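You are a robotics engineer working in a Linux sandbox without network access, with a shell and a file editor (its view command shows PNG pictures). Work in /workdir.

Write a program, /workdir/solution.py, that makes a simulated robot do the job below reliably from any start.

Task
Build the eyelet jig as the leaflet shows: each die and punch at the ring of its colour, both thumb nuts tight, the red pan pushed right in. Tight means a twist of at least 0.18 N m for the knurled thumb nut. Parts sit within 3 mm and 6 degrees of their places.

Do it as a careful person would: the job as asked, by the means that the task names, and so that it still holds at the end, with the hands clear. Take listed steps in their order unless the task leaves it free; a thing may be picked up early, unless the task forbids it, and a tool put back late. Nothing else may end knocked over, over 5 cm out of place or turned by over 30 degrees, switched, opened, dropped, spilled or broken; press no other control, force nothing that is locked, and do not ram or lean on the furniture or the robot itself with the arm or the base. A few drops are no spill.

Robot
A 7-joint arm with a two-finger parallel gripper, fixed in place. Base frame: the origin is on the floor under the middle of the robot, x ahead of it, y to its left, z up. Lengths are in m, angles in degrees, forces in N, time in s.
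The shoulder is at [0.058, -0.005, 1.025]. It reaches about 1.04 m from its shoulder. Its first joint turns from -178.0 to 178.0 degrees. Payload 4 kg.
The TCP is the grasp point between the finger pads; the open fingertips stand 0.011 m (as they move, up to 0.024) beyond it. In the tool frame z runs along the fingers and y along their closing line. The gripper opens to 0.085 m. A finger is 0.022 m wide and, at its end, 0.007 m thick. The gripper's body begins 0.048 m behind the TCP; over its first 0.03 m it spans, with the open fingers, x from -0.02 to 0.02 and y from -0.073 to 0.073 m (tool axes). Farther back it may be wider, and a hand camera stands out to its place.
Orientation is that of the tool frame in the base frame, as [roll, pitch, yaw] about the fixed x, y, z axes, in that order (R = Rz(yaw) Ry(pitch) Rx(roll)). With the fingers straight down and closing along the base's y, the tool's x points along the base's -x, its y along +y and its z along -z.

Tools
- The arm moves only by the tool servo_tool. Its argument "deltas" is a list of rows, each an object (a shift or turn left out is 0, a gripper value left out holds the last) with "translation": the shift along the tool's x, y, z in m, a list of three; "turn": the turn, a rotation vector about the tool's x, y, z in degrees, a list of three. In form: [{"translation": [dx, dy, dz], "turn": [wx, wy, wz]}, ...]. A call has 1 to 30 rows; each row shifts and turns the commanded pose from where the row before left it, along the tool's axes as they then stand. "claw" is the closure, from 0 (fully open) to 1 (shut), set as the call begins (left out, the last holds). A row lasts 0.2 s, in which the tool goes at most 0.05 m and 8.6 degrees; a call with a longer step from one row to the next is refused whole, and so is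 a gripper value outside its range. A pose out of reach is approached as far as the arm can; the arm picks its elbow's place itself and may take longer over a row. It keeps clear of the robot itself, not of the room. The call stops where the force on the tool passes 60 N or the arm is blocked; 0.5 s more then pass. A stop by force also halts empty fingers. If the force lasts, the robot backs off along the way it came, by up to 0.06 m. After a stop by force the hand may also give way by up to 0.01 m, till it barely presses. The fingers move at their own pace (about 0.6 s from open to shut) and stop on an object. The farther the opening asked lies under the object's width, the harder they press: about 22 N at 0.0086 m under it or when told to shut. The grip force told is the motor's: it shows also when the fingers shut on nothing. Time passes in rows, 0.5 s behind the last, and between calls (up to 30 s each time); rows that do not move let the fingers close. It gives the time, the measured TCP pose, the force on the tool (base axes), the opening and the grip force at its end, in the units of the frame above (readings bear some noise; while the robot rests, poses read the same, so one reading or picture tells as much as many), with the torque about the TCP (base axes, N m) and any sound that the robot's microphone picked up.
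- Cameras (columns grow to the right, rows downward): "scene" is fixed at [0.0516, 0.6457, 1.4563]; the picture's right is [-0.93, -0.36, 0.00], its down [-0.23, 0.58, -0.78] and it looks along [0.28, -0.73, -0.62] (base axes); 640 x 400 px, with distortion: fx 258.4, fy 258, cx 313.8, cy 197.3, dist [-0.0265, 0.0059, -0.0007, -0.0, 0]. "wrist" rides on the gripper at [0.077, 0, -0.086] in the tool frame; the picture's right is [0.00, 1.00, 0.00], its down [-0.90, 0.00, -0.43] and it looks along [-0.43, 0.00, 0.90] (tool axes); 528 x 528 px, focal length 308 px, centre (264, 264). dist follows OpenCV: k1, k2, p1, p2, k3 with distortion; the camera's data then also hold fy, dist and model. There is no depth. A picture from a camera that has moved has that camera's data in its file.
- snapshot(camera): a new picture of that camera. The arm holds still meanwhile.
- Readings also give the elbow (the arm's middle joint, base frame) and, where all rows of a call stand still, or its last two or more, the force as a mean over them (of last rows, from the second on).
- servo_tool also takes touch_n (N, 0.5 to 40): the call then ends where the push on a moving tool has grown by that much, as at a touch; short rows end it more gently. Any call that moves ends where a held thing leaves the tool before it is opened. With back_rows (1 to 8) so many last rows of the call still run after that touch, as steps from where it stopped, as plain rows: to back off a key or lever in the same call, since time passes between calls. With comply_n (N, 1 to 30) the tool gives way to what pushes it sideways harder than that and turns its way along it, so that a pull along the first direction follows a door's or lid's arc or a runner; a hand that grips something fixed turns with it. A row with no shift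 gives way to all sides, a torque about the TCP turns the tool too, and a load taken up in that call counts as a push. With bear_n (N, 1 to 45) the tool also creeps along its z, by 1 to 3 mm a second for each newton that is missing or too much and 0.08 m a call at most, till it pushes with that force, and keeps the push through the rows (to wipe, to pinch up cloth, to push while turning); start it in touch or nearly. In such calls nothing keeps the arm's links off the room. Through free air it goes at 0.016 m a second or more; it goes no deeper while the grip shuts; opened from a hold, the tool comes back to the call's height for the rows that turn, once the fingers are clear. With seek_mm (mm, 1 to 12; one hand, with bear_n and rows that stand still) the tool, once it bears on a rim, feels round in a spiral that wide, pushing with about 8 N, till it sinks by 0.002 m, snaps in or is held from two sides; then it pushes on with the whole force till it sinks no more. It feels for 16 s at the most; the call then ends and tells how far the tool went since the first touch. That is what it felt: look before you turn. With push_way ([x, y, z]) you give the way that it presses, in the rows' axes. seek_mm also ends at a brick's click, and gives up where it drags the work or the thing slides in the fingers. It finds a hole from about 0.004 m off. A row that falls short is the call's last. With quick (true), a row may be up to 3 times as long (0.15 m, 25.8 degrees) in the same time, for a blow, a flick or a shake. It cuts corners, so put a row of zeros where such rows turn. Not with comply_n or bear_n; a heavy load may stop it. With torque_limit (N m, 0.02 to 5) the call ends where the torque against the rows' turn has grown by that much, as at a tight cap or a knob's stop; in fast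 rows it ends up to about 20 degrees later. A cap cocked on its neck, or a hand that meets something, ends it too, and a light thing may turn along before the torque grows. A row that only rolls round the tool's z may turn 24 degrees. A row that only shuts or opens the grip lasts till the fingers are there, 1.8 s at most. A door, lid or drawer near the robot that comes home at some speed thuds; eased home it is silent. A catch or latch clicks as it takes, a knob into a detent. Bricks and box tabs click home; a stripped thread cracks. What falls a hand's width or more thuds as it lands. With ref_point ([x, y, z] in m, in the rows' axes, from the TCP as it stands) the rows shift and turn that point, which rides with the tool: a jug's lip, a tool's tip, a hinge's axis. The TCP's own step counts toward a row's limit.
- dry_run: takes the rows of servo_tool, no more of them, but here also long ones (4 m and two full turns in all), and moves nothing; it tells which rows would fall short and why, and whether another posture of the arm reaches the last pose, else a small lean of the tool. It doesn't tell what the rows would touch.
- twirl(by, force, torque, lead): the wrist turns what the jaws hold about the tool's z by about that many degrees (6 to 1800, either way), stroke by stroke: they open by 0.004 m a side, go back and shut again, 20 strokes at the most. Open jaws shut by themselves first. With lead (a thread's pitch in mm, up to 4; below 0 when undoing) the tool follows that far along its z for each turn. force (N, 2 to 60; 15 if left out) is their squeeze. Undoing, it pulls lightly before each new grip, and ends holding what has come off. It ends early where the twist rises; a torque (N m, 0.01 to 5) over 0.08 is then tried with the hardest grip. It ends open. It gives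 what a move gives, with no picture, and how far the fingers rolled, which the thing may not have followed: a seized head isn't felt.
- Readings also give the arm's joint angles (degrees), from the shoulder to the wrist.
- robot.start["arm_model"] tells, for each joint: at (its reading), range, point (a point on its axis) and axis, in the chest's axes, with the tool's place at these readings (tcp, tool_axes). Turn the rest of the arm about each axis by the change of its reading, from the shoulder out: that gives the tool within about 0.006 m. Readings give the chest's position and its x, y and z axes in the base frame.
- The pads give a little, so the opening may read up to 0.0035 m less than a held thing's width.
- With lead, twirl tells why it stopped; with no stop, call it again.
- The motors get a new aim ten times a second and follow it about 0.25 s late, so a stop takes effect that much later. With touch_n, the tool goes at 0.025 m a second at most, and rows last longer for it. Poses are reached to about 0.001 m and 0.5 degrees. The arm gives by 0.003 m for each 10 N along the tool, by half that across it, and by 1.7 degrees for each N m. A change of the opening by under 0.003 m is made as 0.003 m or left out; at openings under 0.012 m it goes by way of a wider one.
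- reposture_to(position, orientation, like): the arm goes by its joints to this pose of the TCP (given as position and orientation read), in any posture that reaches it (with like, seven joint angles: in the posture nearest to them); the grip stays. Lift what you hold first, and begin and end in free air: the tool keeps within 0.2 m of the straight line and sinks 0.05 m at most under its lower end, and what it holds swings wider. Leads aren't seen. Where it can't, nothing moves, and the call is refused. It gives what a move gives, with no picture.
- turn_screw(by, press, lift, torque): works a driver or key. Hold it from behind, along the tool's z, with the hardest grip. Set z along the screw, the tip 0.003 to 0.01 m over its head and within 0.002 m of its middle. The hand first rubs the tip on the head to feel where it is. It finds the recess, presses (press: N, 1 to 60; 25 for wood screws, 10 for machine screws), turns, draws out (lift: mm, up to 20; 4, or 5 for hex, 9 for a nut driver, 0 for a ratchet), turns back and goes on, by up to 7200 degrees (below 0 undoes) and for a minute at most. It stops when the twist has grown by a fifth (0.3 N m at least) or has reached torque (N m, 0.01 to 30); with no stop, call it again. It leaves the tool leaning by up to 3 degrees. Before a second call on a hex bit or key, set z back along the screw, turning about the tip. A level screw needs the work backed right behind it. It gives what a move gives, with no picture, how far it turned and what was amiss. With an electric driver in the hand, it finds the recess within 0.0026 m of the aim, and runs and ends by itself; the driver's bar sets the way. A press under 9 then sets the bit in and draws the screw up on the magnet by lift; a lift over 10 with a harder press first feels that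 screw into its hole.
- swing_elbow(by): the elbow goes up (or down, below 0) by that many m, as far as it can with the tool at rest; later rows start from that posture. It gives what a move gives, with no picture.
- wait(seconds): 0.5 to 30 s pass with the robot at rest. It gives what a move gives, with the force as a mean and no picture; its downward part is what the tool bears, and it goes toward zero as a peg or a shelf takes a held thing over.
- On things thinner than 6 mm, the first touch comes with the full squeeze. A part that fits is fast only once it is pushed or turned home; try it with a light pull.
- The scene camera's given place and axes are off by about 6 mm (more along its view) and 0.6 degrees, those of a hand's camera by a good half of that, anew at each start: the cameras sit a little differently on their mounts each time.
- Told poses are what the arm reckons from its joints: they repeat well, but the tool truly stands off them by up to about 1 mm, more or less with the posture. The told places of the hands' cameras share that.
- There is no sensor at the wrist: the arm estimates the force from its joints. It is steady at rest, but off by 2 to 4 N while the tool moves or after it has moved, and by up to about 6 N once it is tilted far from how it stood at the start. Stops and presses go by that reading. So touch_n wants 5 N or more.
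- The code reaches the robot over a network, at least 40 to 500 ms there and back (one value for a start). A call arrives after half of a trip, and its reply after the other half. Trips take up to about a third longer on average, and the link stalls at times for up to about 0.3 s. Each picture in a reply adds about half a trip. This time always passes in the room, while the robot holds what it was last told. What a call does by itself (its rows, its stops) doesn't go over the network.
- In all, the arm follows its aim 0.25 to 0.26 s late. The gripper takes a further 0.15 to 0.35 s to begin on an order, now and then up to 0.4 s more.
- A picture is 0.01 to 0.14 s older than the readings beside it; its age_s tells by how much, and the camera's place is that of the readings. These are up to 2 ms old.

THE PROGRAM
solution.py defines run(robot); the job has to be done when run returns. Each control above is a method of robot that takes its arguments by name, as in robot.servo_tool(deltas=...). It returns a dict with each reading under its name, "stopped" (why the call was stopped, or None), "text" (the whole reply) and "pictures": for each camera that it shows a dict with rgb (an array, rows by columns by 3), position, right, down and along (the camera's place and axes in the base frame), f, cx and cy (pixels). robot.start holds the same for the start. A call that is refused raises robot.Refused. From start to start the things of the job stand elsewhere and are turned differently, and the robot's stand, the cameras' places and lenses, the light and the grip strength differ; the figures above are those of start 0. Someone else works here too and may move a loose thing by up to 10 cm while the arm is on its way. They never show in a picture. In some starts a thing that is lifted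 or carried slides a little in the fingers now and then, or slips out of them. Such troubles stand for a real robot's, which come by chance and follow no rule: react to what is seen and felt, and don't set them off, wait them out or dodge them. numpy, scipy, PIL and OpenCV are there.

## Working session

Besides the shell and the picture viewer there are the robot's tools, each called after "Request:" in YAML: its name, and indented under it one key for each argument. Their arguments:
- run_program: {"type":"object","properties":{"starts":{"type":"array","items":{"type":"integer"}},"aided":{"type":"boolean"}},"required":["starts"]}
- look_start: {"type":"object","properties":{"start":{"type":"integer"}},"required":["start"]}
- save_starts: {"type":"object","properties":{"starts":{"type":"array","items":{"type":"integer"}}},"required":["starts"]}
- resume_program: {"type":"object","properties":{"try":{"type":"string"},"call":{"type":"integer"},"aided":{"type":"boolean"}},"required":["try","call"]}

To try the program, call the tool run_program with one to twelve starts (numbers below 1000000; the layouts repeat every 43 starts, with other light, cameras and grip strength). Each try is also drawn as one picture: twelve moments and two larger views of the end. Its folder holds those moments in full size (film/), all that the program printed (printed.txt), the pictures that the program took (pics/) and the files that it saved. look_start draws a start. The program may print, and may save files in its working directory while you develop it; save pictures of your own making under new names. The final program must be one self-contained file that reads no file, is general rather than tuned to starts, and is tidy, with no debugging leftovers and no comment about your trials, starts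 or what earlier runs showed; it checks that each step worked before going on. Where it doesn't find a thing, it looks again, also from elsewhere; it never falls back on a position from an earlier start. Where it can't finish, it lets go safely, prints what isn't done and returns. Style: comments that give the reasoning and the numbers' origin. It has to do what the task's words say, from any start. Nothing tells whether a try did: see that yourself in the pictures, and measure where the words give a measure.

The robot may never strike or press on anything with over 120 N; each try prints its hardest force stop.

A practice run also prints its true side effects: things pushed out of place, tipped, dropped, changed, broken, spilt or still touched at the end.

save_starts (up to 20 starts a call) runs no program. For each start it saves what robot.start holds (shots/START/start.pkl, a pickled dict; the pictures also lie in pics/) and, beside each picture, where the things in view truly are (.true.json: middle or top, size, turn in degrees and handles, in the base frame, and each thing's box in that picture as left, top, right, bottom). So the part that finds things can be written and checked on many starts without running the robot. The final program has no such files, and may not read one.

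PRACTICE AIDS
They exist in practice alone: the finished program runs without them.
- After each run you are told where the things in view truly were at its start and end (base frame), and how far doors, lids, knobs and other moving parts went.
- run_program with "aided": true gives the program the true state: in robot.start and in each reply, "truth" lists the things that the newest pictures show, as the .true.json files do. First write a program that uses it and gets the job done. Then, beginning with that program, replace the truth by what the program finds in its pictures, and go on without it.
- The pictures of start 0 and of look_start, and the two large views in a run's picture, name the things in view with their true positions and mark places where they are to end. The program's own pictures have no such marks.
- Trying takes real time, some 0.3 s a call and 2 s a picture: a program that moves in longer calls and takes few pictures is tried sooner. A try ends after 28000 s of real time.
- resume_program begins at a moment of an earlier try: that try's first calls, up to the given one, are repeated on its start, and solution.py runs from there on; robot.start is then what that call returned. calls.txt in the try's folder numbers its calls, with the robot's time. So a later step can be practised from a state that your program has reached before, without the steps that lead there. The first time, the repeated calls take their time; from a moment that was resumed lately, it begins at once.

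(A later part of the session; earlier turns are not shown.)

```bash
cd /workdir && wc -l src/*.py && cat build.sh
```

```text
   208 src/a_base.py
    77 src/b_kit.py
   214 src/c_view.py
   318 src/d_find.py
   157 src/e_arm.py
   410 src/f_plan.py
   274 src/g_bench.py
   449 src/h_job.py
  2107 total
#!/bin/bash
cd /workdir; cat src/[a-z]_*.py > sol.py; cp sol.py solution.py
if [ -n "$1" ]; then cat "$1" >> solution.py; fi
```

```bash
cd /workdir && cat src/a_base.py src/b_kit.py src/c_view.py
```

```text
import functools
import itertools
import math

import cv2
import numpy as np
from scipy import ndimage
from scipy.spatial import KDTree
from scipy.spatial.transform import Rotation

MM = 0.001
UP = np.array([0.0, 0.0, 1.0])


# ---------------------------------------------------------------------------
# Geometry
# ---------------------------------------------------------------------------

def rot(axis, degrees):
    """Rotation matrix about axis 0, 1 or 2."""
    c, s = math.cos(math.radians(degrees)), math.sin(math.radians(degrees))
    i, j = (axis + 1) % 3, (axis + 2) % 3
    m = np.eye(3)
    m[i, i], m[i, j], m[j, i], m[j, j] = c, -s, s, c
    return m


def turned(vector):
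    """Rotation matrix of a rotation vector in radians."""
    return cv2.Rodrigues(np.array(vector, float))[0]


def turn_of(matrix):
    return Rotation.from_matrix(matrix).as_rotvec()


def wrap(degrees):
    return (degrees + 180.0) % 360.0 - 180.0


def bearing(vector):
    return math.degrees(math.atan2(vector[1], vector[0]))


def level(degrees):
    """The level unit vector of a bearing."""
    return rot(2, degrees)[:, 0]


def norm(vector):
    return float(np.linalg.norm(vector))


def tool_frame(heading, tilt=0.0):
    """Fingers down with the camera toward `heading`; a positive tilt raises the camera."""
    return rot(2, heading) @ rot(1, -tilt) @ np.diag([1.0, -1.0, -1.0])


def lattice(*axes):
    """All combinations of the values given for each axis, one to a row."""
    return np.stack(np.meshgrid(*axes, indexing="ij"), -1).reshape(-1, len(axes)).astype(float)


def spread(reach, step):
    count = int(round(reach / step))
    return np.arange(-count, count + 1) * step


class Shape:
    """A rigid body made of upright cylinders and boxes, with the edges that a camera sees.

    Sizes are given in mm. A cylinder is (x, y, radius, z0, z1), a box (x0, x1, y0, y1, z0, z1),
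    a ring (x, y, radius, z) and a line its two ends. Points are set along the edges every `step`
    and over the boxes' faces every `mesh`.
    """

    def __init__(self, cylinders=(), boxes=(), rings=(), lines=(), step=2.0, mesh=9.0):
        self.cylinders = np.array(cylinders, float).reshape(-1, 5) * MM
        self.boxes = np.array(boxes, float).reshape(-1, 3, 2) * MM
        self.step = step * MM
        points, tangents = [np.zeros((0, 3))], [np.zeros((0, 3))]
        for x, y, radius, z in rings:
            a = np.linspace(0, 2 * np.pi, max(16, int(2 * np.pi * radius / step)), endpoint=False)
            points.append(np.c_[x + radius * np.cos(a), y + radius * np.sin(a), 0 * a + z] * MM)
            tangents.append(np.c_[-np.sin(a), np.cos(a), 0 * a])
        for ends in lines:
            a, b = np.array(ends, float) * MM
            count = max(2, int(norm(b - a) / self.step))
            points.append(a + np.outer((np.arange(count) + 0.5) / count, b - a))
            tangents.append(np.tile((b - a) / norm(b - a), (count, 1)))
        self.points, self.tangents = np.vstack(points), np.vstack(tangents)
        self.pieces = self._pieces(mesh * MM)
        self.skin = np.vstack(self.pieces)
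        low, high = self.skin.min(0), self.skin.max(0)
        self.middle, self.radius = (low + high) / 2, norm(high - low) / 2

    def _pieces(self, mesh):
        """Points on each cylinder and box, close enough together to stand for it in a clash."""
        pieces = []
        for x, y, radius, z0, z1 in self.cylinders:
            a, z = lattice(np.arange(12) * np.pi / 6,
                           np.linspace(z0, z1, 2 + int((z1 - z0) / max(radius, 8 * MM)))).T
            pieces.append(np.c_[x + radius * np.cos(a), y + radius * np.sin(a), z])
        for box in self.boxes:
            grid = lattice(*[np.linspace(lo, hi, 2 + int((hi - lo) / mesh)) for lo, hi in box])
            pieces.append(grid[(np.isclose(grid, box[:, 0]) | np.isclose(grid, box[:, 1])).any(1)])
        return pieces

    def edges(self, eye):
        """Edge points and their directions, with the cylinders' outlines as seen from `eye`."""
        points, tangents = [self.points], [self.tangents]
        for x, y, radius, z0, z1 in self.cylinders:
            away = math.hypot(eye[0] - x, eye[1] - y)
            if away > 3 * radius:
                count = max(2, int((z1 - z0) / self.step))
                z = z0 + (z1 - z0) * (np.arange(count) + 0.5) / count
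                for side in (-1, 1):
                    a = math.atan2(eye[1] - y, eye[0] - x) + side * math.acos(radius / away)
                    points.append(np.c_[0 * z + x + radius * math.cos(a),
                                        0 * z + y + radius * math.sin(a), z])
                    tangents.append(np.tile(UP, (count, 1)))
        return np.vstack(points), np.vstack(tangents)

    def hides(self, points, eye, grow):
        """Which sight lines from the points to the eye pass through the body, grown by `grow`."""
        ray = eye - points
        ray[np.abs(ray) < 1e-9] = 1e-9
        hidden = np.zeros(len(points), bool)
        for box in self.boxes:
            a, b = (box[:, 0] - grow - points) / ray, (box[:, 1] + grow - points) / ray
            hidden |= np.maximum(np.minimum(a, b).max(1), 0) < np.maximum(a, b).min(1)
        square = (ray[:, :2] ** 2).sum(1)
        for x, y, radius, z0, z1 in self.cylinders:
            off = points[:, :2] - (x, y)
            nearest = -(off * ray[:, :2]).sum(1) / square
            half = nearest ** 2 - ((off ** 2).sum(1) - (radius + grow) ** 2) / square
            half = np.sqrt(np.maximum(half, 0))
            a, b = (z0 - grow - points[:, 2]) / ray[:, 2], (z1 + grow - points[:, 2]) / ray[:, 2]
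            enter = np.maximum(np.maximum(np.minimum(a, b), nearest - half), 0)
            hidden |= enter < np.minimum(np.maximum(a, b), nearest + half)
        return hidden

    def distance(self, points):
        """Distance of each point from the body; below zero inside it."""
        def signed(*outs):
            outside = np.sqrt(sum(np.maximum(out, 0) ** 2 for out in outs))
            return (outside + np.minimum(functools.reduce(np.maximum, outs), 0)).min(0, initial=9)

        px, py, pz = points = np.ascontiguousarray(points.T)
        x, y, radius, z0, z1 = self.cylinders.T[..., None]
        low, high = self.boxes.T[..., None]
        return np.minimum(signed(np.hypot(px - x, py - y) - radius, np.maximum(z0 - pz, pz - z1)),
                          signed(*np.maximum(low - points[:, None], points[:, None] - high)))


def box_lines(x0, x1, y0, y1, z0, z1, trim=1.5):
    """The twelve edges of a box, short of its corners by `trim`."""
    lines = [((x0 + trim, y, z), (x1 - trim, y, z)) for y in (y0, y1) for z in (z0, z1)]
    lines += [((x, y0 + trim, z), (x, y1 - trim, z)) for x in (x0, x1) for z in (z0, z1)]
    if z1 - z0 > 4 * trim:
        lines += [((x, y, z0 + trim), (x, y, z1 - trim)) for x in (x0, x1) for y in (y0, y1)]
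    return lines


def lathed(sections, rings=()):
    """A round part from its (radius, z0, z1) sections and further (radius, z) rings."""
    rims = [(radius, z) for radius, z0, z1 in sections for z in (z0, z1)]
    return Shape(cylinders=[(0, 0, *section) for section in sections],
                 rings=[(0, 0, *ring) for ring in rims + list(rings)], step=1.5)


class Thing:
    """A shape at a pose. Its origin is the middle of its foot when it stands upright."""

    def __init__(self, kind, p, R=None, colour=None, shape=None):
        self.kind, self.colour, self.shape = kind, colour, shape or SHAPES[kind]
        self.p, self.R = np.array(p, float), np.eye(3) if R is None else R

    def __str__(self):
        return f"{self.colour} {self.kind}" if self.kind in ("die", "punch") else self.kind

    def at(self, p, R=None):
        return Thing(self.kind, p, self.R if R is None else R, self.colour, self.shape)

    def world(self, points):
        return np.asarray(points) @ self.R.T + self.p

    def local(self, points):
        return (np.asarray(points) - self.p) @ self.R

    def distance(self, points):
        return self.shape.distance(self.local(points))

    @property
    def middle(self):
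        return self.world(self.shape.middle)

    @property
    def skin(self):
        return self.world(self.shape.skin)

    @property
    def yaw(self):
        return bearing(self.R[:, 0])

    @property
    def tilt(self):
        return math.degrees(math.acos(np.clip(self.R[2, 2], -1, 1)))


# ---------------------------------------------------------------------------
# The kit. All sizes (mm) are measured on the parts.
# ---------------------------------------------------------------------------

# The base's x runs along its studs, from the brass ring to the black one; the pan's slot opens
# toward -y, behind an apron that is level with the slot's floor.
BASE_TOP, STUD_TOP, STUD_X, RING_X, SLOT_FACE, APRON_TOP = 36, 94, 66, 19, -37.5, 5
BASE_BODY = (-85, 85, -37.5, 37.5, 0, BASE_TOP)
APRON = (-34, 34, -62, -37.5, 0, APRON_TOP)
# The pan's origin is under the middle of its tray, its handle points toward -y.
TRAY = (-29, 29, -31, 31, 0, 14.5)
HANDLE = (-5.7, 5.7, -55.7, -31, 0, 14)
BRIDGE = (-82, 82, -14, 14, 0, 16)
BLOCK = (-45, 45, -45, 45, 0, 24)

PAN_HOME = (0, -5.2, APRON_TOP)  # against the back of its slot

SHAPES = {
    "base": Shape(
        cylinders=[(x, 0, *section) for x in (-STUD_X, STUD_X)
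                   for section in ((4.7, BASE_TOP, 82), (3.1, 82, STUD_TOP))],
        boxes=[BASE_BODY, APRON],
        rings=[(x, 0, radius, BASE_TOP) for x in (-RING_X, RING_X) for radius in (16.6, 7.0)],
        lines=box_lines(*BASE_BODY) + box_lines(*APRON), step=3.0),
    "pan": Shape(
        boxes=[(-29, 29, -31, 31, 0, 2), (-29, -27, -31, 31, 0, 14.5), (27, 29, -31, 31, 0, 14.5),
               (-29, 29, -31, -29, 0, 14.5), (-29, 29, 29, 31, 0, 14.5), HANDLE],
        lines=(box_lines(*TRAY, trim=4) + box_lines(*HANDLE)
               + box_lines(-27, 27, -29, 29, 2, 14.5, trim=4)[1:8:2])),
    "bridge": Shape(
        boxes=[BRIDGE], lines=box_lines(*BRIDGE), step=3.0,
        rings=[(side * x, 0, radius, z) for side in (-1, 1) for z in (0, 16)
               for x, radius in ((STUD_X, 5.15), (RING_X, 6.0))]),
    "block": Shape(boxes=[BLOCK], lines=box_lines(*BLOCK), step=3.0),
    "die": lathed([(6.4, 0, 11), (10.8, 11, 20.7)], rings=[(2.6, 20.7)]),
    "punch": lathed([(5.4, 0, 52.5), (9.8, 52.5, 63.5)]),
    "spacer": lathed([(9.2, 0, 29.8)], rings=[(5.35, 0), (5.35, 29.8)]),
    "nut": lathed([(8, 0, 5), (12.7, 5, 14)], rings=[(4.3, 0), (4.3, 14)]),
}
LARGE = ("base", "block", "pan", "bridge")  # all other kinds are round

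# The hand, in the tool frame. The pads end 24 mm beyond the TCP when shut and swing back on
# 57 mm links to 11 mm when open (the robot's data); the rest is measured from the side.
PAD_HALF = 11 * MM
OPEN = 0.085
CAMERA = np.array([0.077, 0.0, -0.086])


def fingertip(width):
    swing = max(width / 2 - 0.0063, 0.0)
    return 0.024 - 0.057 + math.sqrt(0.057 ** 2 - swing ** 2)


def finger_boxes(width):
    """Boxes (mm) round the fingers and their links at an opening."""
    inner, tip = width / 2 / MM, fingertip(width) / MM
    steps = [(11, 7.5, tip - 9, tip), (11, 13.5, tip - 28, tip - 9), (15, 17, tip - 42, tip - 28),
             (19, 31, tip - 56, tip - 42)]
    boxes = [(-x, x, *sorted((side * inner, side * (inner + thick))), z0, z1)
             for x, thick, z0, z1 in steps for side in (-1, 1)]
    span = min(75, inner + 48)
    boxes += [(-19, 19, *sorted((side * inner, side * span)), -48, tip - 56) for side in (-1, 1)]
    return boxes + [(-20, 20, -75, 75, -95, -48)]


@functools.cache
def hand_shape(width):
    """The whole hand up to the wrist joint, with 6 mm to spare round the camera and fittings."""
    fittings = [(59, 106, -23, 23, -131, -74), (35, 91, -51, 51, -181, -129),
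                (-61, -35, -24, 24, -141, -79)]
    return Shape(boxes=finger_boxes(width) + fittings, cylinders=[(0, 0, 48, -340, -89)])


def hand(p, R, width):
    return Thing("hand", p, R, shape=hand_shape(round(width, 3)))


# ---------------------------------------------------------------------------
# Pictures, and fitting shapes to their edges
# ---------------------------------------------------------------------------

EDGE = 0.035  # slope of log brightness per pixel that counts as half an edge; grain is a third

# Colours are judged against the green bench in the same picture, which cancels exposure and cast.
# Each hue is (log red - log green, log blue - log green) less the bench's, measured on the parts.
GREEN, BLUE, RED, WOOD, BRASS, GREY, BROWN, DARK, SEEN = (1 << bit for bit in range(9))
HUES = {GREEN: (0.0, 0.0), BLUE: (0.0, 0.2), RED: (0.7, 0.07), WOOD: (0.33, -0.19),
        BRASS: (0.32, -0.6), GREY: (0.145, 0.115), BROWN: (0.3, 0.0)}


def sample(image, pixels):
    """Look-up at an (n, m, 2) array of pixels; flags are not blended."""
    blend = cv2.INTER_NEAREST if image.dtype == np.uint16 else cv2.INTER_LINEAR
    return cv2.remap(image, pixels.astype(np.float32), None, blend, borderMode=cv2.BORDER_CONSTANT)


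class View:
    """A wrist picture. `mount` is the camera's error on its bracket, shared by all views:
    a shift (m) and a turn (rad) in the camera's own axes."""

    def __init__(self, picture, tool_p, tool_R, width, mount):
        self.rgb = picture["rgb"]
        self.told_eye = np.array(picture["position"], float)
        self.told_axes = np.array([picture["right"], picture["down"], picture["along"]], float).T
        self.focal = np.array([picture["f"], picture.get("fy", picture["f"])])
        self.centre = np.array([picture["cx"], picture["cy"]]) - 0.5
        self.radial = picture.get("dist", (0.0, 0.0))[:2]
        self.tool_p, self.tool_R, self.mount = tool_p, tool_R, mount
        # The logarithm makes an edge as strong in shadow as in light; the offset tames grain.
        self.log = cv2.GaussianBlur(np.log(self.rgb.astype(np.float32) + 25), (0, 0), 0.8)
        self.clear = self._clear_of_fingers(width)
        self.grain, self.flags = self._edge_directions(), self._colours()

    @property
    def eye(self):
        return self.told_eye + self.told_axes @ self.mount[:3]

    @property
    def axes(self):
        return self.told_axes @ turned(self.mount[3:])

    def project(self, points):
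        seen = (points - self.eye) @ self.axes
        flat = seen[..., :2] / np.maximum(seen[..., 2:], 0.01)
        if any(self.radial):
            r2 = np.minimum((flat ** 2).sum(-1, keepdims=True), 2.0)
            flat = flat * (1 + self.radial[0] * r2 + self.radial[1] * r2 ** 2)
        return flat * self.focal + self.centre

    def _clear_of_fingers(self, width):
        clear = np.zeros(self.rgb.shape[:2], np.float32)
        clear[4:-4, 4:-4] = 1
        # Until the mount is known, the fingers may stand some millimetres off in the picture.
        margin = np.array([-1.0, 1.0]) * (1.0 if self.mount.any() else 5.0)
        for box in np.reshape(finger_boxes(width), (-1, 3, 2)):
            corners = lattice(*(box + margin)) * MM @ self.tool_R.T + self.tool_p
            cv2.fillConvexPoly(clear, cv2.convexHull(self.project(corners).astype(np.int32)), 0)
        return clear

    def _edge_directions(self):
        """At each pixel (cos 2a, sin 2a) of the edge's normal; zero where the picture is flat."""
        dx = cv2.Sobel(self.log, -1, 1, 0, scale=0.125)
        dy = cv2.Sobel(self.log, -1, 0, 1, scale=0.125)
        xx, yy, xy = (dx * dx).sum(2), (dy * dy).sum(2), (dx * dy).sum(2)
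        return np.dstack([xx - yy, 2 * xy]) / (xx + yy + EDGE ** 2)[..., None]

    def _colours(self):
        """At each pixel the flag of the nearest hue, and whether it is dark."""
        hue = self.log[..., ::2] - self.log[..., 1:2]
        bench = (hue.max(2) < 0) & (hue.sum(2) < -0.16) & (self.clear > 0)
        if bench.sum() < 500:
            return np.zeros(bench.shape, np.uint16)
        hue -= np.median(hue[bench], axis=0)
        light = self.log[..., 1] - np.median(self.log[bench, 1])
        misfit = [((hue - np.float32(centre)) ** 2).sum(2) for centre in HUES.values()]
        flags = np.array(list(HUES))[np.argmin(misfit, axis=0)]
        # Burnt-out and very dark pixels have lost the cast, so they only look blue.
        flags[(flags == BLUE) & ((light > 0.25) | (light < -1.0))] = GREY
        # Black parts are under half as bright as the bench.
        flags |= DARK * ((light < -0.55) & (flags & (GREEN | GREY | BROWN) > 0))
        return ((flags | SEEN) * self.clear).astype(np.uint16)

    def shows(self, point):
        return sample(self.clear, self.project(point)[None, None])[0, 0] > 0.99

    def cover(self, things, grow=0):
        """The pixels that the things fill, grown by some pixels."""
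        covered = np.zeros(self.flags.shape, np.uint8)
        for thing in things:
            for piece in thing.shape.pieces:
                pixels = np.clip(np.round(self.project(thing.world(piece))), -5000, 5000)
                cv2.fillConvexPoly(covered, cv2.convexHull(pixels.astype(np.int32)), 1)
        return cv2.dilate(covered, np.ones((2 * grow + 1,) * 2, np.uint8)) > 0

    def unhidden(self, points, thing, others):
        """Which of these points of the thing none of the others hides."""
        eye, shown = self.eye, np.ones(len(points), bool)
        ray = (thing.middle - eye) / norm(thing.middle - eye)
        for other in others:
            toward = other.middle - eye
            aside = norm(toward - ray * (toward @ ray))
            if other is not thing and aside < other.shape.radius + thing.shape.radius:
                shown &= ~other.shape.hides(other.local(points), other.local(eye), -0.25 * MM)
        return shown

    def outline(self, thing, others=()):
        """The thing's edge points in sight (its own frame) and their normals in the picture."""
        eye = self.eye
        points, tangents = thing.shape.edges(thing.local(eye))
        shown = ~thing.shape.hides(points, thing.local(eye), -0.25 * MM)
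        points, tangents = points[shown], tangents[shown]
        placed = thing.world(points)
        pixels = self.project(placed)
        along = self.project(thing.world(points + tangents * MM)) - pixels
        length = np.linalg.norm(along, axis=1)
        # An edge that points at the camera has no direction in the picture.
        full = self.focal[0] * MM / np.linalg.norm(placed - eye, axis=1)
        shown = (sample(self.clear, pixels[None])[0] > 0.99) & (length > 0.35 * full)
        shown &= self.unhidden(placed, thing, others)
        normals = along[shown, ::-1] * (1, -1) / length[shown, None]
        return points[shown], normals

    def find_edges(self, pixels, normals, reach):
        """The strongest edge within `reach` pixels along each normal: its offset and weight."""
        steps = spread(reach + 1, 0.5)
        profile = sample(self.log, pixels[:, None] + normals[:, None] * steps[:, None])
        slope = np.linalg.norm(profile[:, 2:] - profile[:, :-2], axis=2)
        inner, steps = slope[:, 1:-1], steps[2:-2]
        peaks = (inner >= slope[:, :-2]) & (inner >= slope[:, 2:])
        best = (peaks * inner * np.exp(-0.7 * (steps / reach) ** 2)).argmax(1)
        rows = np.arange(len(best))
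        left, top, right = slope[rows, best], slope[rows, best + 1], slope[rows, best + 2]
        offset = steps[best] + 0.25 * (right - left) / np.maximum(2 * top - left - right, 1e-6)
        weight = peaks[rows, best] * top ** 2 / (top ** 2 + (2 * EDGE) ** 2)
        return np.clip(offset, -reach - 1, reach + 1), weight


def agreement(thing, views, others=(), shifts=np.zeros((1, 3)), doubt=10):
    """How well the thing's edges lie on edges of the pictures (0 to 1), for each shift.
    So many points as `doubt` count as misses, so that a scrap of edge proves little."""
    total, count = np.zeros(len(shifts)), 0
    for view in views:
        points, normals = view.outline(thing, others)
        if len(points) > 5:
            grain = sample(view.grain, view.project(thing.world(points) + shifts[:, None]))
            total += grain[..., 0] @ (normals[:, 0] ** 2 - normals[:, 1] ** 2)
            total += grain[..., 1] @ (2 * normals[:, 0] * normals[:, 1])
            count += len(points)
    return total / (count + doubt)


def matches(thing, views, others, reach):
    """For each view: edge points of the thing, the pixels where they show, normals, weights."""
    found = []
    for view in views:
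        points, normals = view.outline(thing, others)
        if len(points) > 5:
            pixels = view.project(thing.world(points))
            offset, weight = view.find_edges(pixels, normals, reach)
            found.append((view, points, pixels + normals * offset[:, None], normals, weight))
    return found


def moved(thing, change):
    """The thing shifted by change[:3] and turned about its middle by change[3:]."""
    R = turned(change[3:6]) @ thing.R
    return thing.at(thing.middle + change[:3] - R @ thing.shape.middle, R)


def settle_on(thing, found, freedom, scale, mount_freedom=None):
    """Least squares of the matched edges. The columns of `freedom` are the ways in which the
    pose may change, each as long as that change is likely to be; so for the camera's mount."""
    mount = found[0][0].mount
    start, count = mount.copy(), freedom.shape[1]
    weight = np.concatenate([match[4] for match in found])

    def misses(x):
        if mount_freedom is not None:
            mount[:] = start + mount_freedom @ x[count:]
        trial = moved(thing, freedom @ x[:count])
        return np.concatenate([((view.project(trial.world(points)) - pixels) * normals).sum(1)
                               for view, points, pixels, normals, _ in found])

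    x = np.zeros(count + (0 if mount_freedom is None else mount_freedom.shape[1]))
    miss = misses(x)
    slope = np.array([(misses(x + 0.01 * unit) - miss) / 0.01 for unit in np.eye(len(x))]).T
    for width in (3 * scale, 2 * scale, scale, scale):
        # Cauchy weights drop edges that belong to something else.
        w = weight / (1 + (miss / width) ** 2)
        x -= np.linalg.solve(slope.T @ (slope * w[:, None]) + np.eye(len(x)),
                             slope.T @ (w * miss) + x)
        miss = misses(x)
    return moved(thing, freedom @ x[:count])


def freedom_of(x=5.0, y=5.0, z=0.0, tip=0.0, yaw=5.0):
    """Likely errors of a pose, in mm and degrees, as the columns that settle_on takes."""
    sizes = np.r_[np.array([x, y, z]) * MM, np.radians([tip, tip, yaw])]
    return np.diag(sizes)[:, sizes > 0]


def refine(thing, views, others=(), freedom=freedom_of(), reaches=(3.0, 2.0, 1.5)):
    """The pose near the given one at which the thing's edges fit the pictures best."""
    others = [other for other in others if other is not thing]
    for reach in reaches:
        found = matches(thing, views, others, reach)
        if found:
            thing = settle_on(thing, found, freedom, reach / 3)
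    return thing
```

```bash
cd /workdir && cat src/d_find.py src/e_arm.py
```

```text
# ---------------------------------------------------------------------------
# Finding the parts
# ---------------------------------------------------------------------------

# The flags that a part's pixels carry. Steel is grey where it faces the ceiling and dark where
# it mirrors the bench.
PAINT = {"blue": BLUE, "red": RED, "wood": WOOD, "brass": BRASS, "black": DARK, "steel": GREY | DARK}

# How each kind can come to rest: its tilt, and the bearings worth trying. A die on its side stands
# on its head's rim, or leans on its shank's end too, at 68 degrees; a punch leans so at 85.
ROUND, HALF, FULL = [0], range(0, 180, 5), range(0, 360, 10)
RESTS = {"base": [(0, FULL)], "block": [(0, HALF[:18])], "pan": [(0, FULL)],
         "bridge": [(0, HALF), (90, HALF)], "punch": [(0, ROUND), (85, FULL)],
         "die": [(0, ROUND), (180, ROUND), (68, FULL[::2]), (90, FULL[::2])],
         "spacer": [(0, ROUND), (90, HALF[::3])],
         "nut": [(0, ROUND), (180, ROUND), (90, FULL[::2])]}
# Heights (mm) at which a part can stand on another: the block has deep and shallow holes.
FLOORS = {"pan": (3,), "block": (5, 13, 24), "base": (APRON_TOP, BASE_TOP)}


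def at_rest(kind, colour, tilt):
    """The part tilted about its x, with its middle over the origin and its lowest point at z = 0."""
    thing = Thing(kind, np.zeros(3), rot(0, tilt), colour)
    return thing.at(-np.r_[thing.middle[:2], thing.skin[:, 2].min()])


@functools.cache
def stencil(kind, tilt, yaw, cell):
    """A filter that takes the mean over a resting part's plan, less the mean over a rim round it."""
    model = at_rest(kind, None, tilt)
    steps = spread(model.shape.radius + 4 * cell, cell)
    below = model.local(lattice(steps, steps, [-0.01]) @ rot(2, yaw))
    plan = model.shape.hides(below, model.local(100 * UP), 0).reshape(len(steps), -1)
    rim = ndimage.distance_transform_edt(~plan)
    rim = (rim > 1) & (rim <= 4)
    return np.float32(plan / plan.sum() - rim / rim.sum())


class Chart:
    """The pictures laid over each other on level planes above a square of the bench."""

    def __init__(self, views, centre, reach, without=(), cell=2 * MM, yaw=0.0):
        """The pixels that the things `without` fill are left out."""
        self.views, self.cell, self.centre, self.R = views, cell, centre, rot(2, yaw)
        self.steps = spread(reach, cell)
        self.cells = lattice(self.steps, self.steps, [0]) @ self.R.T + centre
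        self.cells = self.cells.reshape(len(self.steps), -1, 3)
        self.flags = [view.flags * ~view.cover(without, 2) for view in views]
        self.layers = {}

    def layer(self, height):
        """Each picture's flags on the plane at about this height."""
        height = round(height / (4 * MM)) * 4 * MM
        if height not in self.layers:
            self.layers[height] = np.array([sample(flags, view.project(self.cells + UP * height))
                                            for view, flags in zip(self.views, self.flags)])
        return self.layers[height]

    def index(self, points):
        return (((points - self.centre) @ self.R - self.steps[0]) / self.cell)[..., :2]

    def read(self, values, points):
        """What a map over these cells holds under each point."""
        index = np.moveaxis(self.index(points), -1, 0)
        return ndimage.map_coordinates(values, index, order=1, mode="nearest")

    def share(self, paint, height=0.0):
        """For each cell, the share of the pictures that show this paint there. It is near one
        only inside a thing of that paint: what lies higher or lower is smeared."""
        flags = self.layer(height)
        return ((flags & paint > 0).sum(0) / ((flags > 0).sum(0) + 0.5)).astype(np.float32)

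    def candidates(self, kind, colour, tilt, yaws, count):
        """The likeliest (score, pose) of a resting part: its paint in its plan and not round it."""
        model = at_rest(kind, colour, tilt)
        widest = max(model.shape.pieces, key=lambda piece: np.ptp(piece[:, :2], axis=0).prod())
        share = self.share(PAINT[colour], model.world(widest)[:, 2].mean())
        scores = [cv2.filter2D(share, -1, stencil(kind, tilt, yaw, self.cell),
                               borderType=cv2.BORDER_REPLICATE) for yaw in yaws]
        best, which = np.max(scores, axis=0), np.argmax(scores, axis=0)
        found = []
        for _ in range(count):
            cell = np.unravel_index(best.argmax(), best.shape)
            if best[cell] < 0.2:
                break
            turn = rot(2, yaws[which[cell]])
            found.append((best[cell], model.at(self.cells[cell] + turn @ model.p, turn @ model.R)))
            best[np.linalg.norm(self.cells - self.cells[cell], axis=2) < 12 * MM] = 0
        return found


def showing(thing, views, count=8):
    """The nearest views that have the thing in the picture."""
    views = [view for view in views if view.shows(thing.middle)]
    return sorted(views, key=lambda view: norm(view.eye - thing.middle))[:count]


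def fit(thing, views, others=(), reach=4 * MM, turns=(0,), freedom=freedom_of()):
    """Searches round a pose for the thing's edges. Returns how well they agree, and the pose."""
    others = [other for other in others if other is not thing]
    shifts = lattice(spread(reach, MM), spread(reach, MM), [0])
    trials = [moved(thing, np.r_[0, 0, 0, 0, 0, math.radians(turn)]) for turn in turns]
    scores = np.array([agreement(trial, views, others, shifts) for trial in trials])
    turn, shift = np.unravel_index(scores.argmax(), scores.shape)
    thing = refine(trials[turn].at(trials[turn].p + shifts[shift]), views, others, freedom)
    return agreement(thing, views, others)[0], thing


def fit_held(part, view, others, width):
    """The same for a part between the pads, where it can slide and turn about their line.

    One picture hardly shows a shift along the line of sight, so a part that is not where it was
    gripped is sought where its weight would take it.
    """
    x, y, z = view.tool_R.T
    shifting = np.c_[np.r_[x * 1.0, 0, 0, 0], np.r_[y * 0.5, 0, 0, 0], np.r_[z * 0.3, 0, 0, 0]] * MM
    steady = refine(part, [view], others, shifting)
    down, across = np.cross(y, np.cross(y, UP)), np.cross(y, UP)
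    slides = lattice(np.arange(-2, 16), spread(3, 1)) * MM
    shifts = slides @ np.array([down, across])
    pivot = view.tool_p + z * (fingertip(width) - 6 * MM)
    turns = [turned(y * math.radians(pitch)) for pitch in spread(40, 4)]
    trials = [part.at(pivot + turn @ (part.p - pivot), turn @ part.R) for turn in turns]
    scores = np.array([agreement(trial, [view], others, shifts, 50) for trial in trials])
    turn, shift = np.unravel_index((scores - 10 * np.abs(slides[:, 1])).argmax(), scores.shape)
    slid = refine(trials[turn].at(trials[turn].p + shifts[shift]), [view], others, np.c_[
        np.r_[down * 2 * MM, 0, 0, 0], np.r_[across * 0.5 * MM, 0, 0, 0], shifting[:, 1],
        np.r_[0, 0, 0, y * math.radians(2)]])
    before, after = (agreement(found, [view], others, doubt=50)[0] for found in (steady, slid))
    found = slid if after > before + 0.06 else steady
    return agreement(found, [view], others)[0], found


def paint_share(thing, views, others, paint):
    """The share of the thing's visible points that carry these flags."""
    inner = np.vstack([0.7 * piece + 0.3 * piece.mean(0) for piece in thing.shape.pieces])
    inner, flags = thing.world(inner), [np.zeros(0, np.uint16)]
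    for view in views:
        shown = view.unhidden(inner, thing, others)
        flags.append(sample(view.flags, view.project(inner)[None])[0, shown])
    flags = np.concatenate(flags)
    return np.count_nonzero(flags & paint) / (np.count_nonzero(flags) + 1)


def recognised(score, part, views, others):
    """Edges that agree well are proof enough; else the part's colour has to be there too."""
    return score > 0.62 or score > 0.45 and paint_share(part, views, others, PAINT[part.colour]) > 0.3


def overlap(a, b):
    """How deep the middle of either thing, or the skin of the first, lies in the other."""
    if norm(a.middle - b.middle) > a.shape.radius + b.shape.radius:
        return 0.0
    return -min(b.distance(np.vstack([a.skin, a.middle])).min(), a.distance(b.middle[None])[0])


def fits_among(part, others, bench_z):
    """Whether the part can be there. The block's shape is solid, so its holes are allowed for."""
    sunk = {"die": 13 * MM, "punch": 21 * MM}.get(part.kind, 0) if part.tilt < 10 else 0
    return part.skin[:, 2].min() > bench_z - 3 * MM and all(
        overlap(part, other) < 3 * MM + sunk * (other.kind == "block") for other in others)


def propose(chart, wanted, known, count):
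    """(agreement, part) for each pose on the chart's floor at which a wanted part may be."""
    proposals = []
    for kind, colour in sorted(set(wanted)):
        for tilt, yaws in RESTS[kind]:
            upright, large = yaws is ROUND, kind in LARGE
            for _, part in chart.candidates(kind, colour, tilt, yaws,
                                            count if upright else 2 + count // 5):
                views = showing(part, chart.views)
                score, part = fit(
                    part, views, known, (7 if large else 4) * MM, ROUND if upright else spread(6, 2),
                    freedom_of(z=0 if large else 3, tip=8 if 0 < tilt < 180 else 0))
                if score > 0.45 and paint_share(part, views, known, PAINT[colour]) > 0.4:
                    # One picture alone is easily fooled by something else that is round.
                    proposals.append((score * (0.7 if len(views) < 3 else 1), part))
    return proposals


def stands_on(part, stand):
    return stand.distance(np.r_[part.middle[:2], stand.p[2]][None])[0] < MM


def grounded(part, views, others, bench_z):
    """The part set on the floor under it: pictures give its height to 2 mm only."""
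    views = showing(part, views)
    if part.kind in ("pan", "bridge"):
        # A long part may lie with one end on something.
        leaning = refine(part, views, others, freedom_of(z=3, tip=5), (4.0, 3.0, 2.0, 1.5))
        if agreement(leaning, views, others)[0] > agreement(part, views, others)[0] + 0.08:
            return leaning
    floors = [floor * MM for stand in others if stands_on(part, stand)
              for floor in FLOORS.get(stand.kind, ())]
    error = min((part.skin[:, 2].min() - bench_z - floor for floor in floors or [0]), key=abs)
    if abs(error) > 2.5 * MM:
        return part
    return refine(part.at(part.p - UP * error), views, others, reaches=(2.0, 1.5))


def find_parts(views, centre, reach, wanted, known):
    """The wanted (kind, colour)s within reach of a point of the bench, as far as they show.

    Large parts come first, since they hide or carry small ones. True poses agree to 0.6 and more,
    a part taken for its like or the wrong way up to a fifth less, so the best claim wins.
    """
    wanted, found = list(wanted), []
    chart = Chart(views, centre, reach, [thing for thing in known if thing.kind == "leaflet"])
    for large in (True, False):
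        kinds = [(kind, colour) for kind, colour in wanted if (kind in LARGE) == large]
        proposals = propose(chart, kinds, known + found, 20)
        for stand in known + found:
            for floor in FLOORS.get(stand.kind, ()) if showing(stand, views) else ():
                if floor > 6:
                    top = Chart(showing(stand, views), stand.p + UP * floor * MM, stand.shape.radius)
                    proposals += propose(top, kinds, known + found, 4)
        for _, part in sorted(proposals, key=lambda proposal: -proposal[0]):
            if (part.kind, part.colour) in wanted and fits_among(part, known + found, centre[2]):
                wanted.remove((part.kind, part.colour))
                found.append(grounded(part, views, known + found, centre[2]))
    return found


def spot_base(view):
    """The base in one picture, or None. Its known size tells how far below it the bench is."""
    seeds = []
    for depth in np.arange(0.25, 0.65, 0.02):
        centre = view.eye - view.axes[:, 2] * depth / view.axes[2, 2]
        seeds += Chart([view], centre, depth, cell=5 * MM).candidates("base", "blue", 0, FULL, 1)
    seeds = [seed for _, seed in sorted(seeds, key=lambda seed: -seed[0])[:5]]
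    fits = [fit(seed, [view], (), 8 * MM, spread(6, 2), freedom_of(10, 10, 10)) for seed in seeds]
    score, base = max(fits, key=lambda found: found[0], default=(0, None))
    return base if score > 0.55 else None


def slab(kind, p, R, box):
    return Thing(kind, p, R, shape=Shape(boxes=[np.array(box) / MM], mesh=12))


def paper_feet(chart, way):
    """The cells at which most pictures step up to light grey, going toward the bearing `way`."""
    steps, seen = 0, 0.5
    for view, flags in zip(chart.views, chart.flags):
        front, rear = (view.project(chart.cells + level(way) * side * 4 * MM) for side in (-1, 1))
        both = (sample(flags, front) > 0) & (sample(flags, rear) > 0)
        rise = (sample(view.log, rear) - sample(view.log, front))[..., 1]
        steps, seen = steps + (both & (rise > 0.15) & (sample(flags, rear) & GREY > 0)), seen + both
    return steps / seen > 0.55


def find_leaflets(views, base, azimuth):
    """The wall and the leaflets that lean before it, and the bearing toward them.

    They stand in a row behind the base. The longest straight foot gives the row's direction.
    """
    chart = Chart(views, base.p, 0.3, [base], cell=3 * MM)
    feet = chart.cells[paper_feet(chart, azimuth)] - base.p
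    ways, bins = azimuth + spread(60, 0.25), np.arange(0.02, 0.3, MM)
    votes = np.array([np.histogram(feet @ level(way), bins)[0] for way in ways], float)
    votes = ndimage.gaussian_filter(votes, 3)
    way, at = np.unravel_index(votes.argmax(), votes.shape)
    back = ways[way]
    if votes[way, at] < 10:
        return [], azimuth
    chart = Chart(views, base.p + level(back) * bins[at], 0.6, [base], 3 * MM, back)
    band = (chart.steps > -0.045) & (chart.steps < 0.06)
    feet = ndimage.binary_opening(paper_feet(chart, back)[band], np.ones((1, 10)))
    # Parts in front of a foot break it, but by less than the gap between two leaflets.
    runs = ndimage.binary_closing(feet.any(0), np.ones(11))
    runs = ndimage.label(ndimage.binary_opening(runs, np.ones(30)))[0]
    # A leaflet is 0.42 by 0.32 m and leans back by 30 degrees, its top close to the wall.
    found = [slab("wall", chart.centre, chart.R, (0.175, 0.3, -0.8, 0.8, 0, 0.6))]
    for (run,) in ndimage.find_objects(runs):
        foot = np.median(chart.steps[band][feet[:, run].argmax(0)][feet[:, run].any(0)])
        right, left = chart.steps[run][[0, -1]] + (-4 * MM, 4 * MM)
        unseen = max(0.42 - (left - right), 0)
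        right, left = right - unseen * (right < 0), left + unseen * (left > 0)
        found.append(slab("leaflet", chart.centre + level(back) * foot, chart.R @ rot(1, 30),
                          (0, 0.06, right, left, 0, 0.33)))
    return found, back


class Ground:
    """What else is on the bench, as distance maps: `room` from strange things, which are taken to
    be 30 mm high, and `inland` from all that isn't green bench."""

    HEIGHT = 30 * MM

    def __init__(self, views, centre, back, known):
        self.chart = chart = Chart(views, centre, 0.5, known, yaw=back)
        unseen = chart.share(SEEN) == 0
        under = np.zeros(unseen.shape, bool)
        for thing in known:
            if thing.kind in SHAPES:
                near = np.linalg.norm(chart.cells - thing.middle, axis=2) < thing.shape.radius + 0.03
                under[near] |= thing.distance(chart.cells[near] + UP * 5 * MM) < 0.02
        green = (chart.share(GREEN) > 0.3) | (unseen & under)
        # The next bench is plain grey, and the floor in front of the bench is no obstacle.
        flat = green | ndimage.binary_opening(chart.share(GREY) > 0.6, np.ones((20, 20)))
        flat[:np.argmax(green.sum(1) > 50) + 3] = True
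        # Specks and the crack between the benches are under 12 mm wide.
        strange = ndimage.binary_opening(~flat, np.ones((6, 6)))
        self.room, self.skin = self._distance(strange), chart.cells[strange] + UP * self.HEIGHT
        self.inland = self._distance(ndimage.binary_opening(~green, np.ones((4, 4))))

    def _distance(self, mask):
        edt = ndimage.distance_transform_edt
        return (edt(~mask) - edt(mask)) * self.chart.cell

    def from_edges(self, points):
        return self.chart.read(self.inland, points)

    def distance(self, points):
        above = points[:, 2] - self.chart.centre[2] - self.HEIGHT
        return np.maximum(self.chart.read(self.room, points), above)


# ---------------------------------------------------------------------------
# The arm
# ---------------------------------------------------------------------------

class Setback(Exception):
    """A step went otherwise than planned; the bench has to be looked at afresh."""


class Arm:
    """Moves in the base frame. `aim_p`, `aim_R` is the commanded pose, `p`, `R` the measured."""

    def __init__(self, robot):
        self.robot = robot
        start, model = robot.start, robot.start["arm_model"]
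        points = np.array(model["point"] + [model["tcp"]]) @ np.array(start["chest axes"])
        self.shoulder = points[1] + start["chest position"]
        self.upper, self.fore = norm(points[3] - points[1]), norm(points[5] - points[3])
        self.hand = norm(points[7] - points[5])
        self.limits = np.array(model["range"], float)
        self.mount = np.zeros(6)
        self.mishaps = []  # the poses at which something went wrong
        self.read(start)
        self.aim_p, self.aim_R = self.p, self.R

    def read(self, reply):
        self.reply = reply
        self.p = np.array(reply["position"], float)
        self.R = Rotation.from_euler("xyz", reply["orientation"], degrees=True).as_matrix()
        self.width = reply["grip_width"]
        return reply

    def azimuth(self, p):
        return bearing(p - self.shoulder)

    def joints(self, p, R):
        """Joint angles with the elbow straight up, or None; the small link offsets are left out."""
        wrist = p - R[:, 2] * self.hand - self.shoulder
        span, a, b = norm(wrist), self.upper, self.fore
        if not abs(a - b) < span < a + b:
            return None
        q1 = bearing(wrist)
        q2 = math.degrees(math.acos(wrist[2] / span)
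                          - math.acos((a * a + span * span - b * b) / (2 * a * span)))
        q4 = 180 - math.degrees(math.acos((a * a + b * b - span * span) / (2 * a * b)))
        m = (rot(2, q1) @ rot(1, q2 + q4)).T @ R @ rot(2, 180)
        q5, q7 = -bearing(m[:, 2]), -math.degrees(math.atan2(m[2, 1], -m[2, 0]))
        return np.array([q1, q2, 0.0, q4, q5, math.degrees(math.acos(min(m[2, 2], 1.0))), q7])

    def strain(self, p, R):
        """0 for an easy pose, growing toward the joints' ends; inf where it can't be used.

        A straight elbow (joint 4) and a straight wrist (joint 6) are singular, and joint 7 needs
        room for the elbow's wandering.
        """
        q = self.joints(p, R)
        if q is None:
            return np.inf
        room = np.array([q[3] - 13, self.limits[3, 1] - 4 - q[3], 130 - abs(q[4]), q[5] - 10,
                         self.limits[5, 1] - 5 - q[5], self.limits[6, 1] - 12 - abs(q[6])])
        return np.inf if room.min() < 0 else float((np.maximum(1 - room / 20, 0) ** 2).sum())

    def shyness(self, p, R):
        """A cost for poses like those that went wrong, so that another way is tried."""
        return 4 * sum(norm(p - there) < 0.09 and norm(R - turn) < 0.5 for there, turn in self.mishaps)

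    def follow(self, poses, **options):
        """Servos through the poses, a row each. Returns why it stopped, or None."""
        for first in range(0, len(poses), 30):
            rows, p, R = [], self.aim_p, self.aim_R
            for next_p, next_R in poses[first:first + 30]:
                rows.append({"translation": (R.T @ (next_p - p)).tolist(),
                             "turn": np.degrees(turn_of(R.T @ next_R)).tolist()})
                p, R = next_p, next_R
            reply = self.read(self.robot.servo_tool(deltas=rows, **options))
            stop = reply["stopped"] or ("out of reach" if "out of reach" in reply["text"] else None)
            self.aim_p, self.aim_R = (self.p, self.R) if stop else (p, R)
            if stop:
                return stop.split(";")[0]
        return None

    def line(self, p, R=None, step=0.03, **options):
        """A straight move of at most `step` a row. Returns why it stopped, or None."""
        R = self.aim_R if R is None else R
        shift, turn = p - self.aim_p, turn_of(R @ self.aim_R.T)
        count = max(1, math.ceil(norm(shift) / step), math.ceil(math.degrees(norm(turn)) / 6))
        return self.follow([(self.aim_p + shift * i / count, turned(turn * i / count) @ self.aim_R)
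                            for i in range(1, count + 1)], **options)

    def trim(self):
        """Takes out what the joints' friction leaves between the aim and the measured pose."""
        for _ in range(3):
            shift, turn = self.aim_p - self.p, turn_of(self.R.T @ self.aim_R)
            if norm(shift[:2]) < 0.4 * MM and abs(shift[2]) < 0.7 * MM and norm(turn) < 0.006:
                return
            if norm(shift) > 10 * MM or norm(turn) > 0.08:
                raise Setback("the arm does not reach its aim")
            self.read(self.robot.servo_tool(deltas=[{
                "translation": (self.R.T @ shift * 0.8).tolist(),
                "turn": (np.degrees(turn) * 0.8).tolist()}]))

    def can_follow(self, poses):
        """Whether the joints stay in their ranges and make no jump from one pose to the next."""
        angles = [self.joints(*pose) for pose in poses]
        if any(q is None for q in angles):
            return False
        inside = (angles > self.limits[:, 0]) & (angles < self.limits[:, 1])
        return inside.all() and np.abs(np.diff(angles, axis=0)).max() < 40

    def repose(self, p, R, like=None):
        """Goes by the joints to the pose, with the elbow up unless a posture is given."""
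        self.read(self.robot.reposture_to(
            position=p.tolist(), like=like or self.joints(p, R).tolist(),
            orientation=Rotation.from_matrix(R).as_euler("xyz", degrees=True).tolist()))
        self.aim_p, self.aim_R = p, R

    def raise_elbow(self):
        """The elbow wanders sideways in long turns; the plans are made for it straight up."""
        for _ in range(2):
            sideways = level(self.azimuth(self.p - self.R[:, 2] * self.hand) + 90)
            if abs((self.reply["elbow"] - self.shoulder) @ sideways) > 0.07:
                self.read(self.robot.swing_elbow(by=0.3))

    def seek(self, way):
        """Feels for a hole. The robot's aim is left unknown, so it is set on the hand again."""
        self.read(self.robot.servo_tool(deltas=[{}] * 3, bear_n=8, seek_mm=3,
                                        push_way=(way @ self.R).tolist()))
        self.repose(self.p, self.R, list(self.reply["joint angles"]))

    def twirl(self, by, torque, lead):
        """Turns what the fingers stand round. Returns how far, and whether it took this twist."""
        reply = self.read(self.robot.twirl(by=by, torque=torque, lead=lead))
        self.aim_p, self.aim_R = self.p, self.R
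        if reply["stopped"] and "twist" not in reply["stopped"]:
            raise Setback(reply["stopped"])
        return reply["fingers rolled"], bool(reply["stopped"])

    def grip(self, width):
        claw = float(np.clip(1 - width / OPEN, 0, 1))
        self.read(self.robot.servo_tool(deltas=[{}], claw=claw))
        return self.width

    def look(self):
        picture = self.robot.snapshot(camera="wrist")["pictures"]["wrist"]
        return View(picture, self.p, self.R, self.width, self.mount)

    def gaze(self, target, swing, distance, lean=0.0, shift=(0.0, 0.0)):
        """A pose `distance` from the target that has it in view. The camera is `swing` degrees
        round from the far side; the hand leans toward the robot at least by `lean`."""
        azimuth = self.azimuth(target)
        for lean in np.arange(lean, 56, 5):
            R = rot(2, azimuth) @ rot(1, -lean) @ tool_frame(swing)
            p = target + R @ (shift[0], shift[1], -distance)
            if self.strain(p, R) < 0.6:
                return p, R
        return None
```

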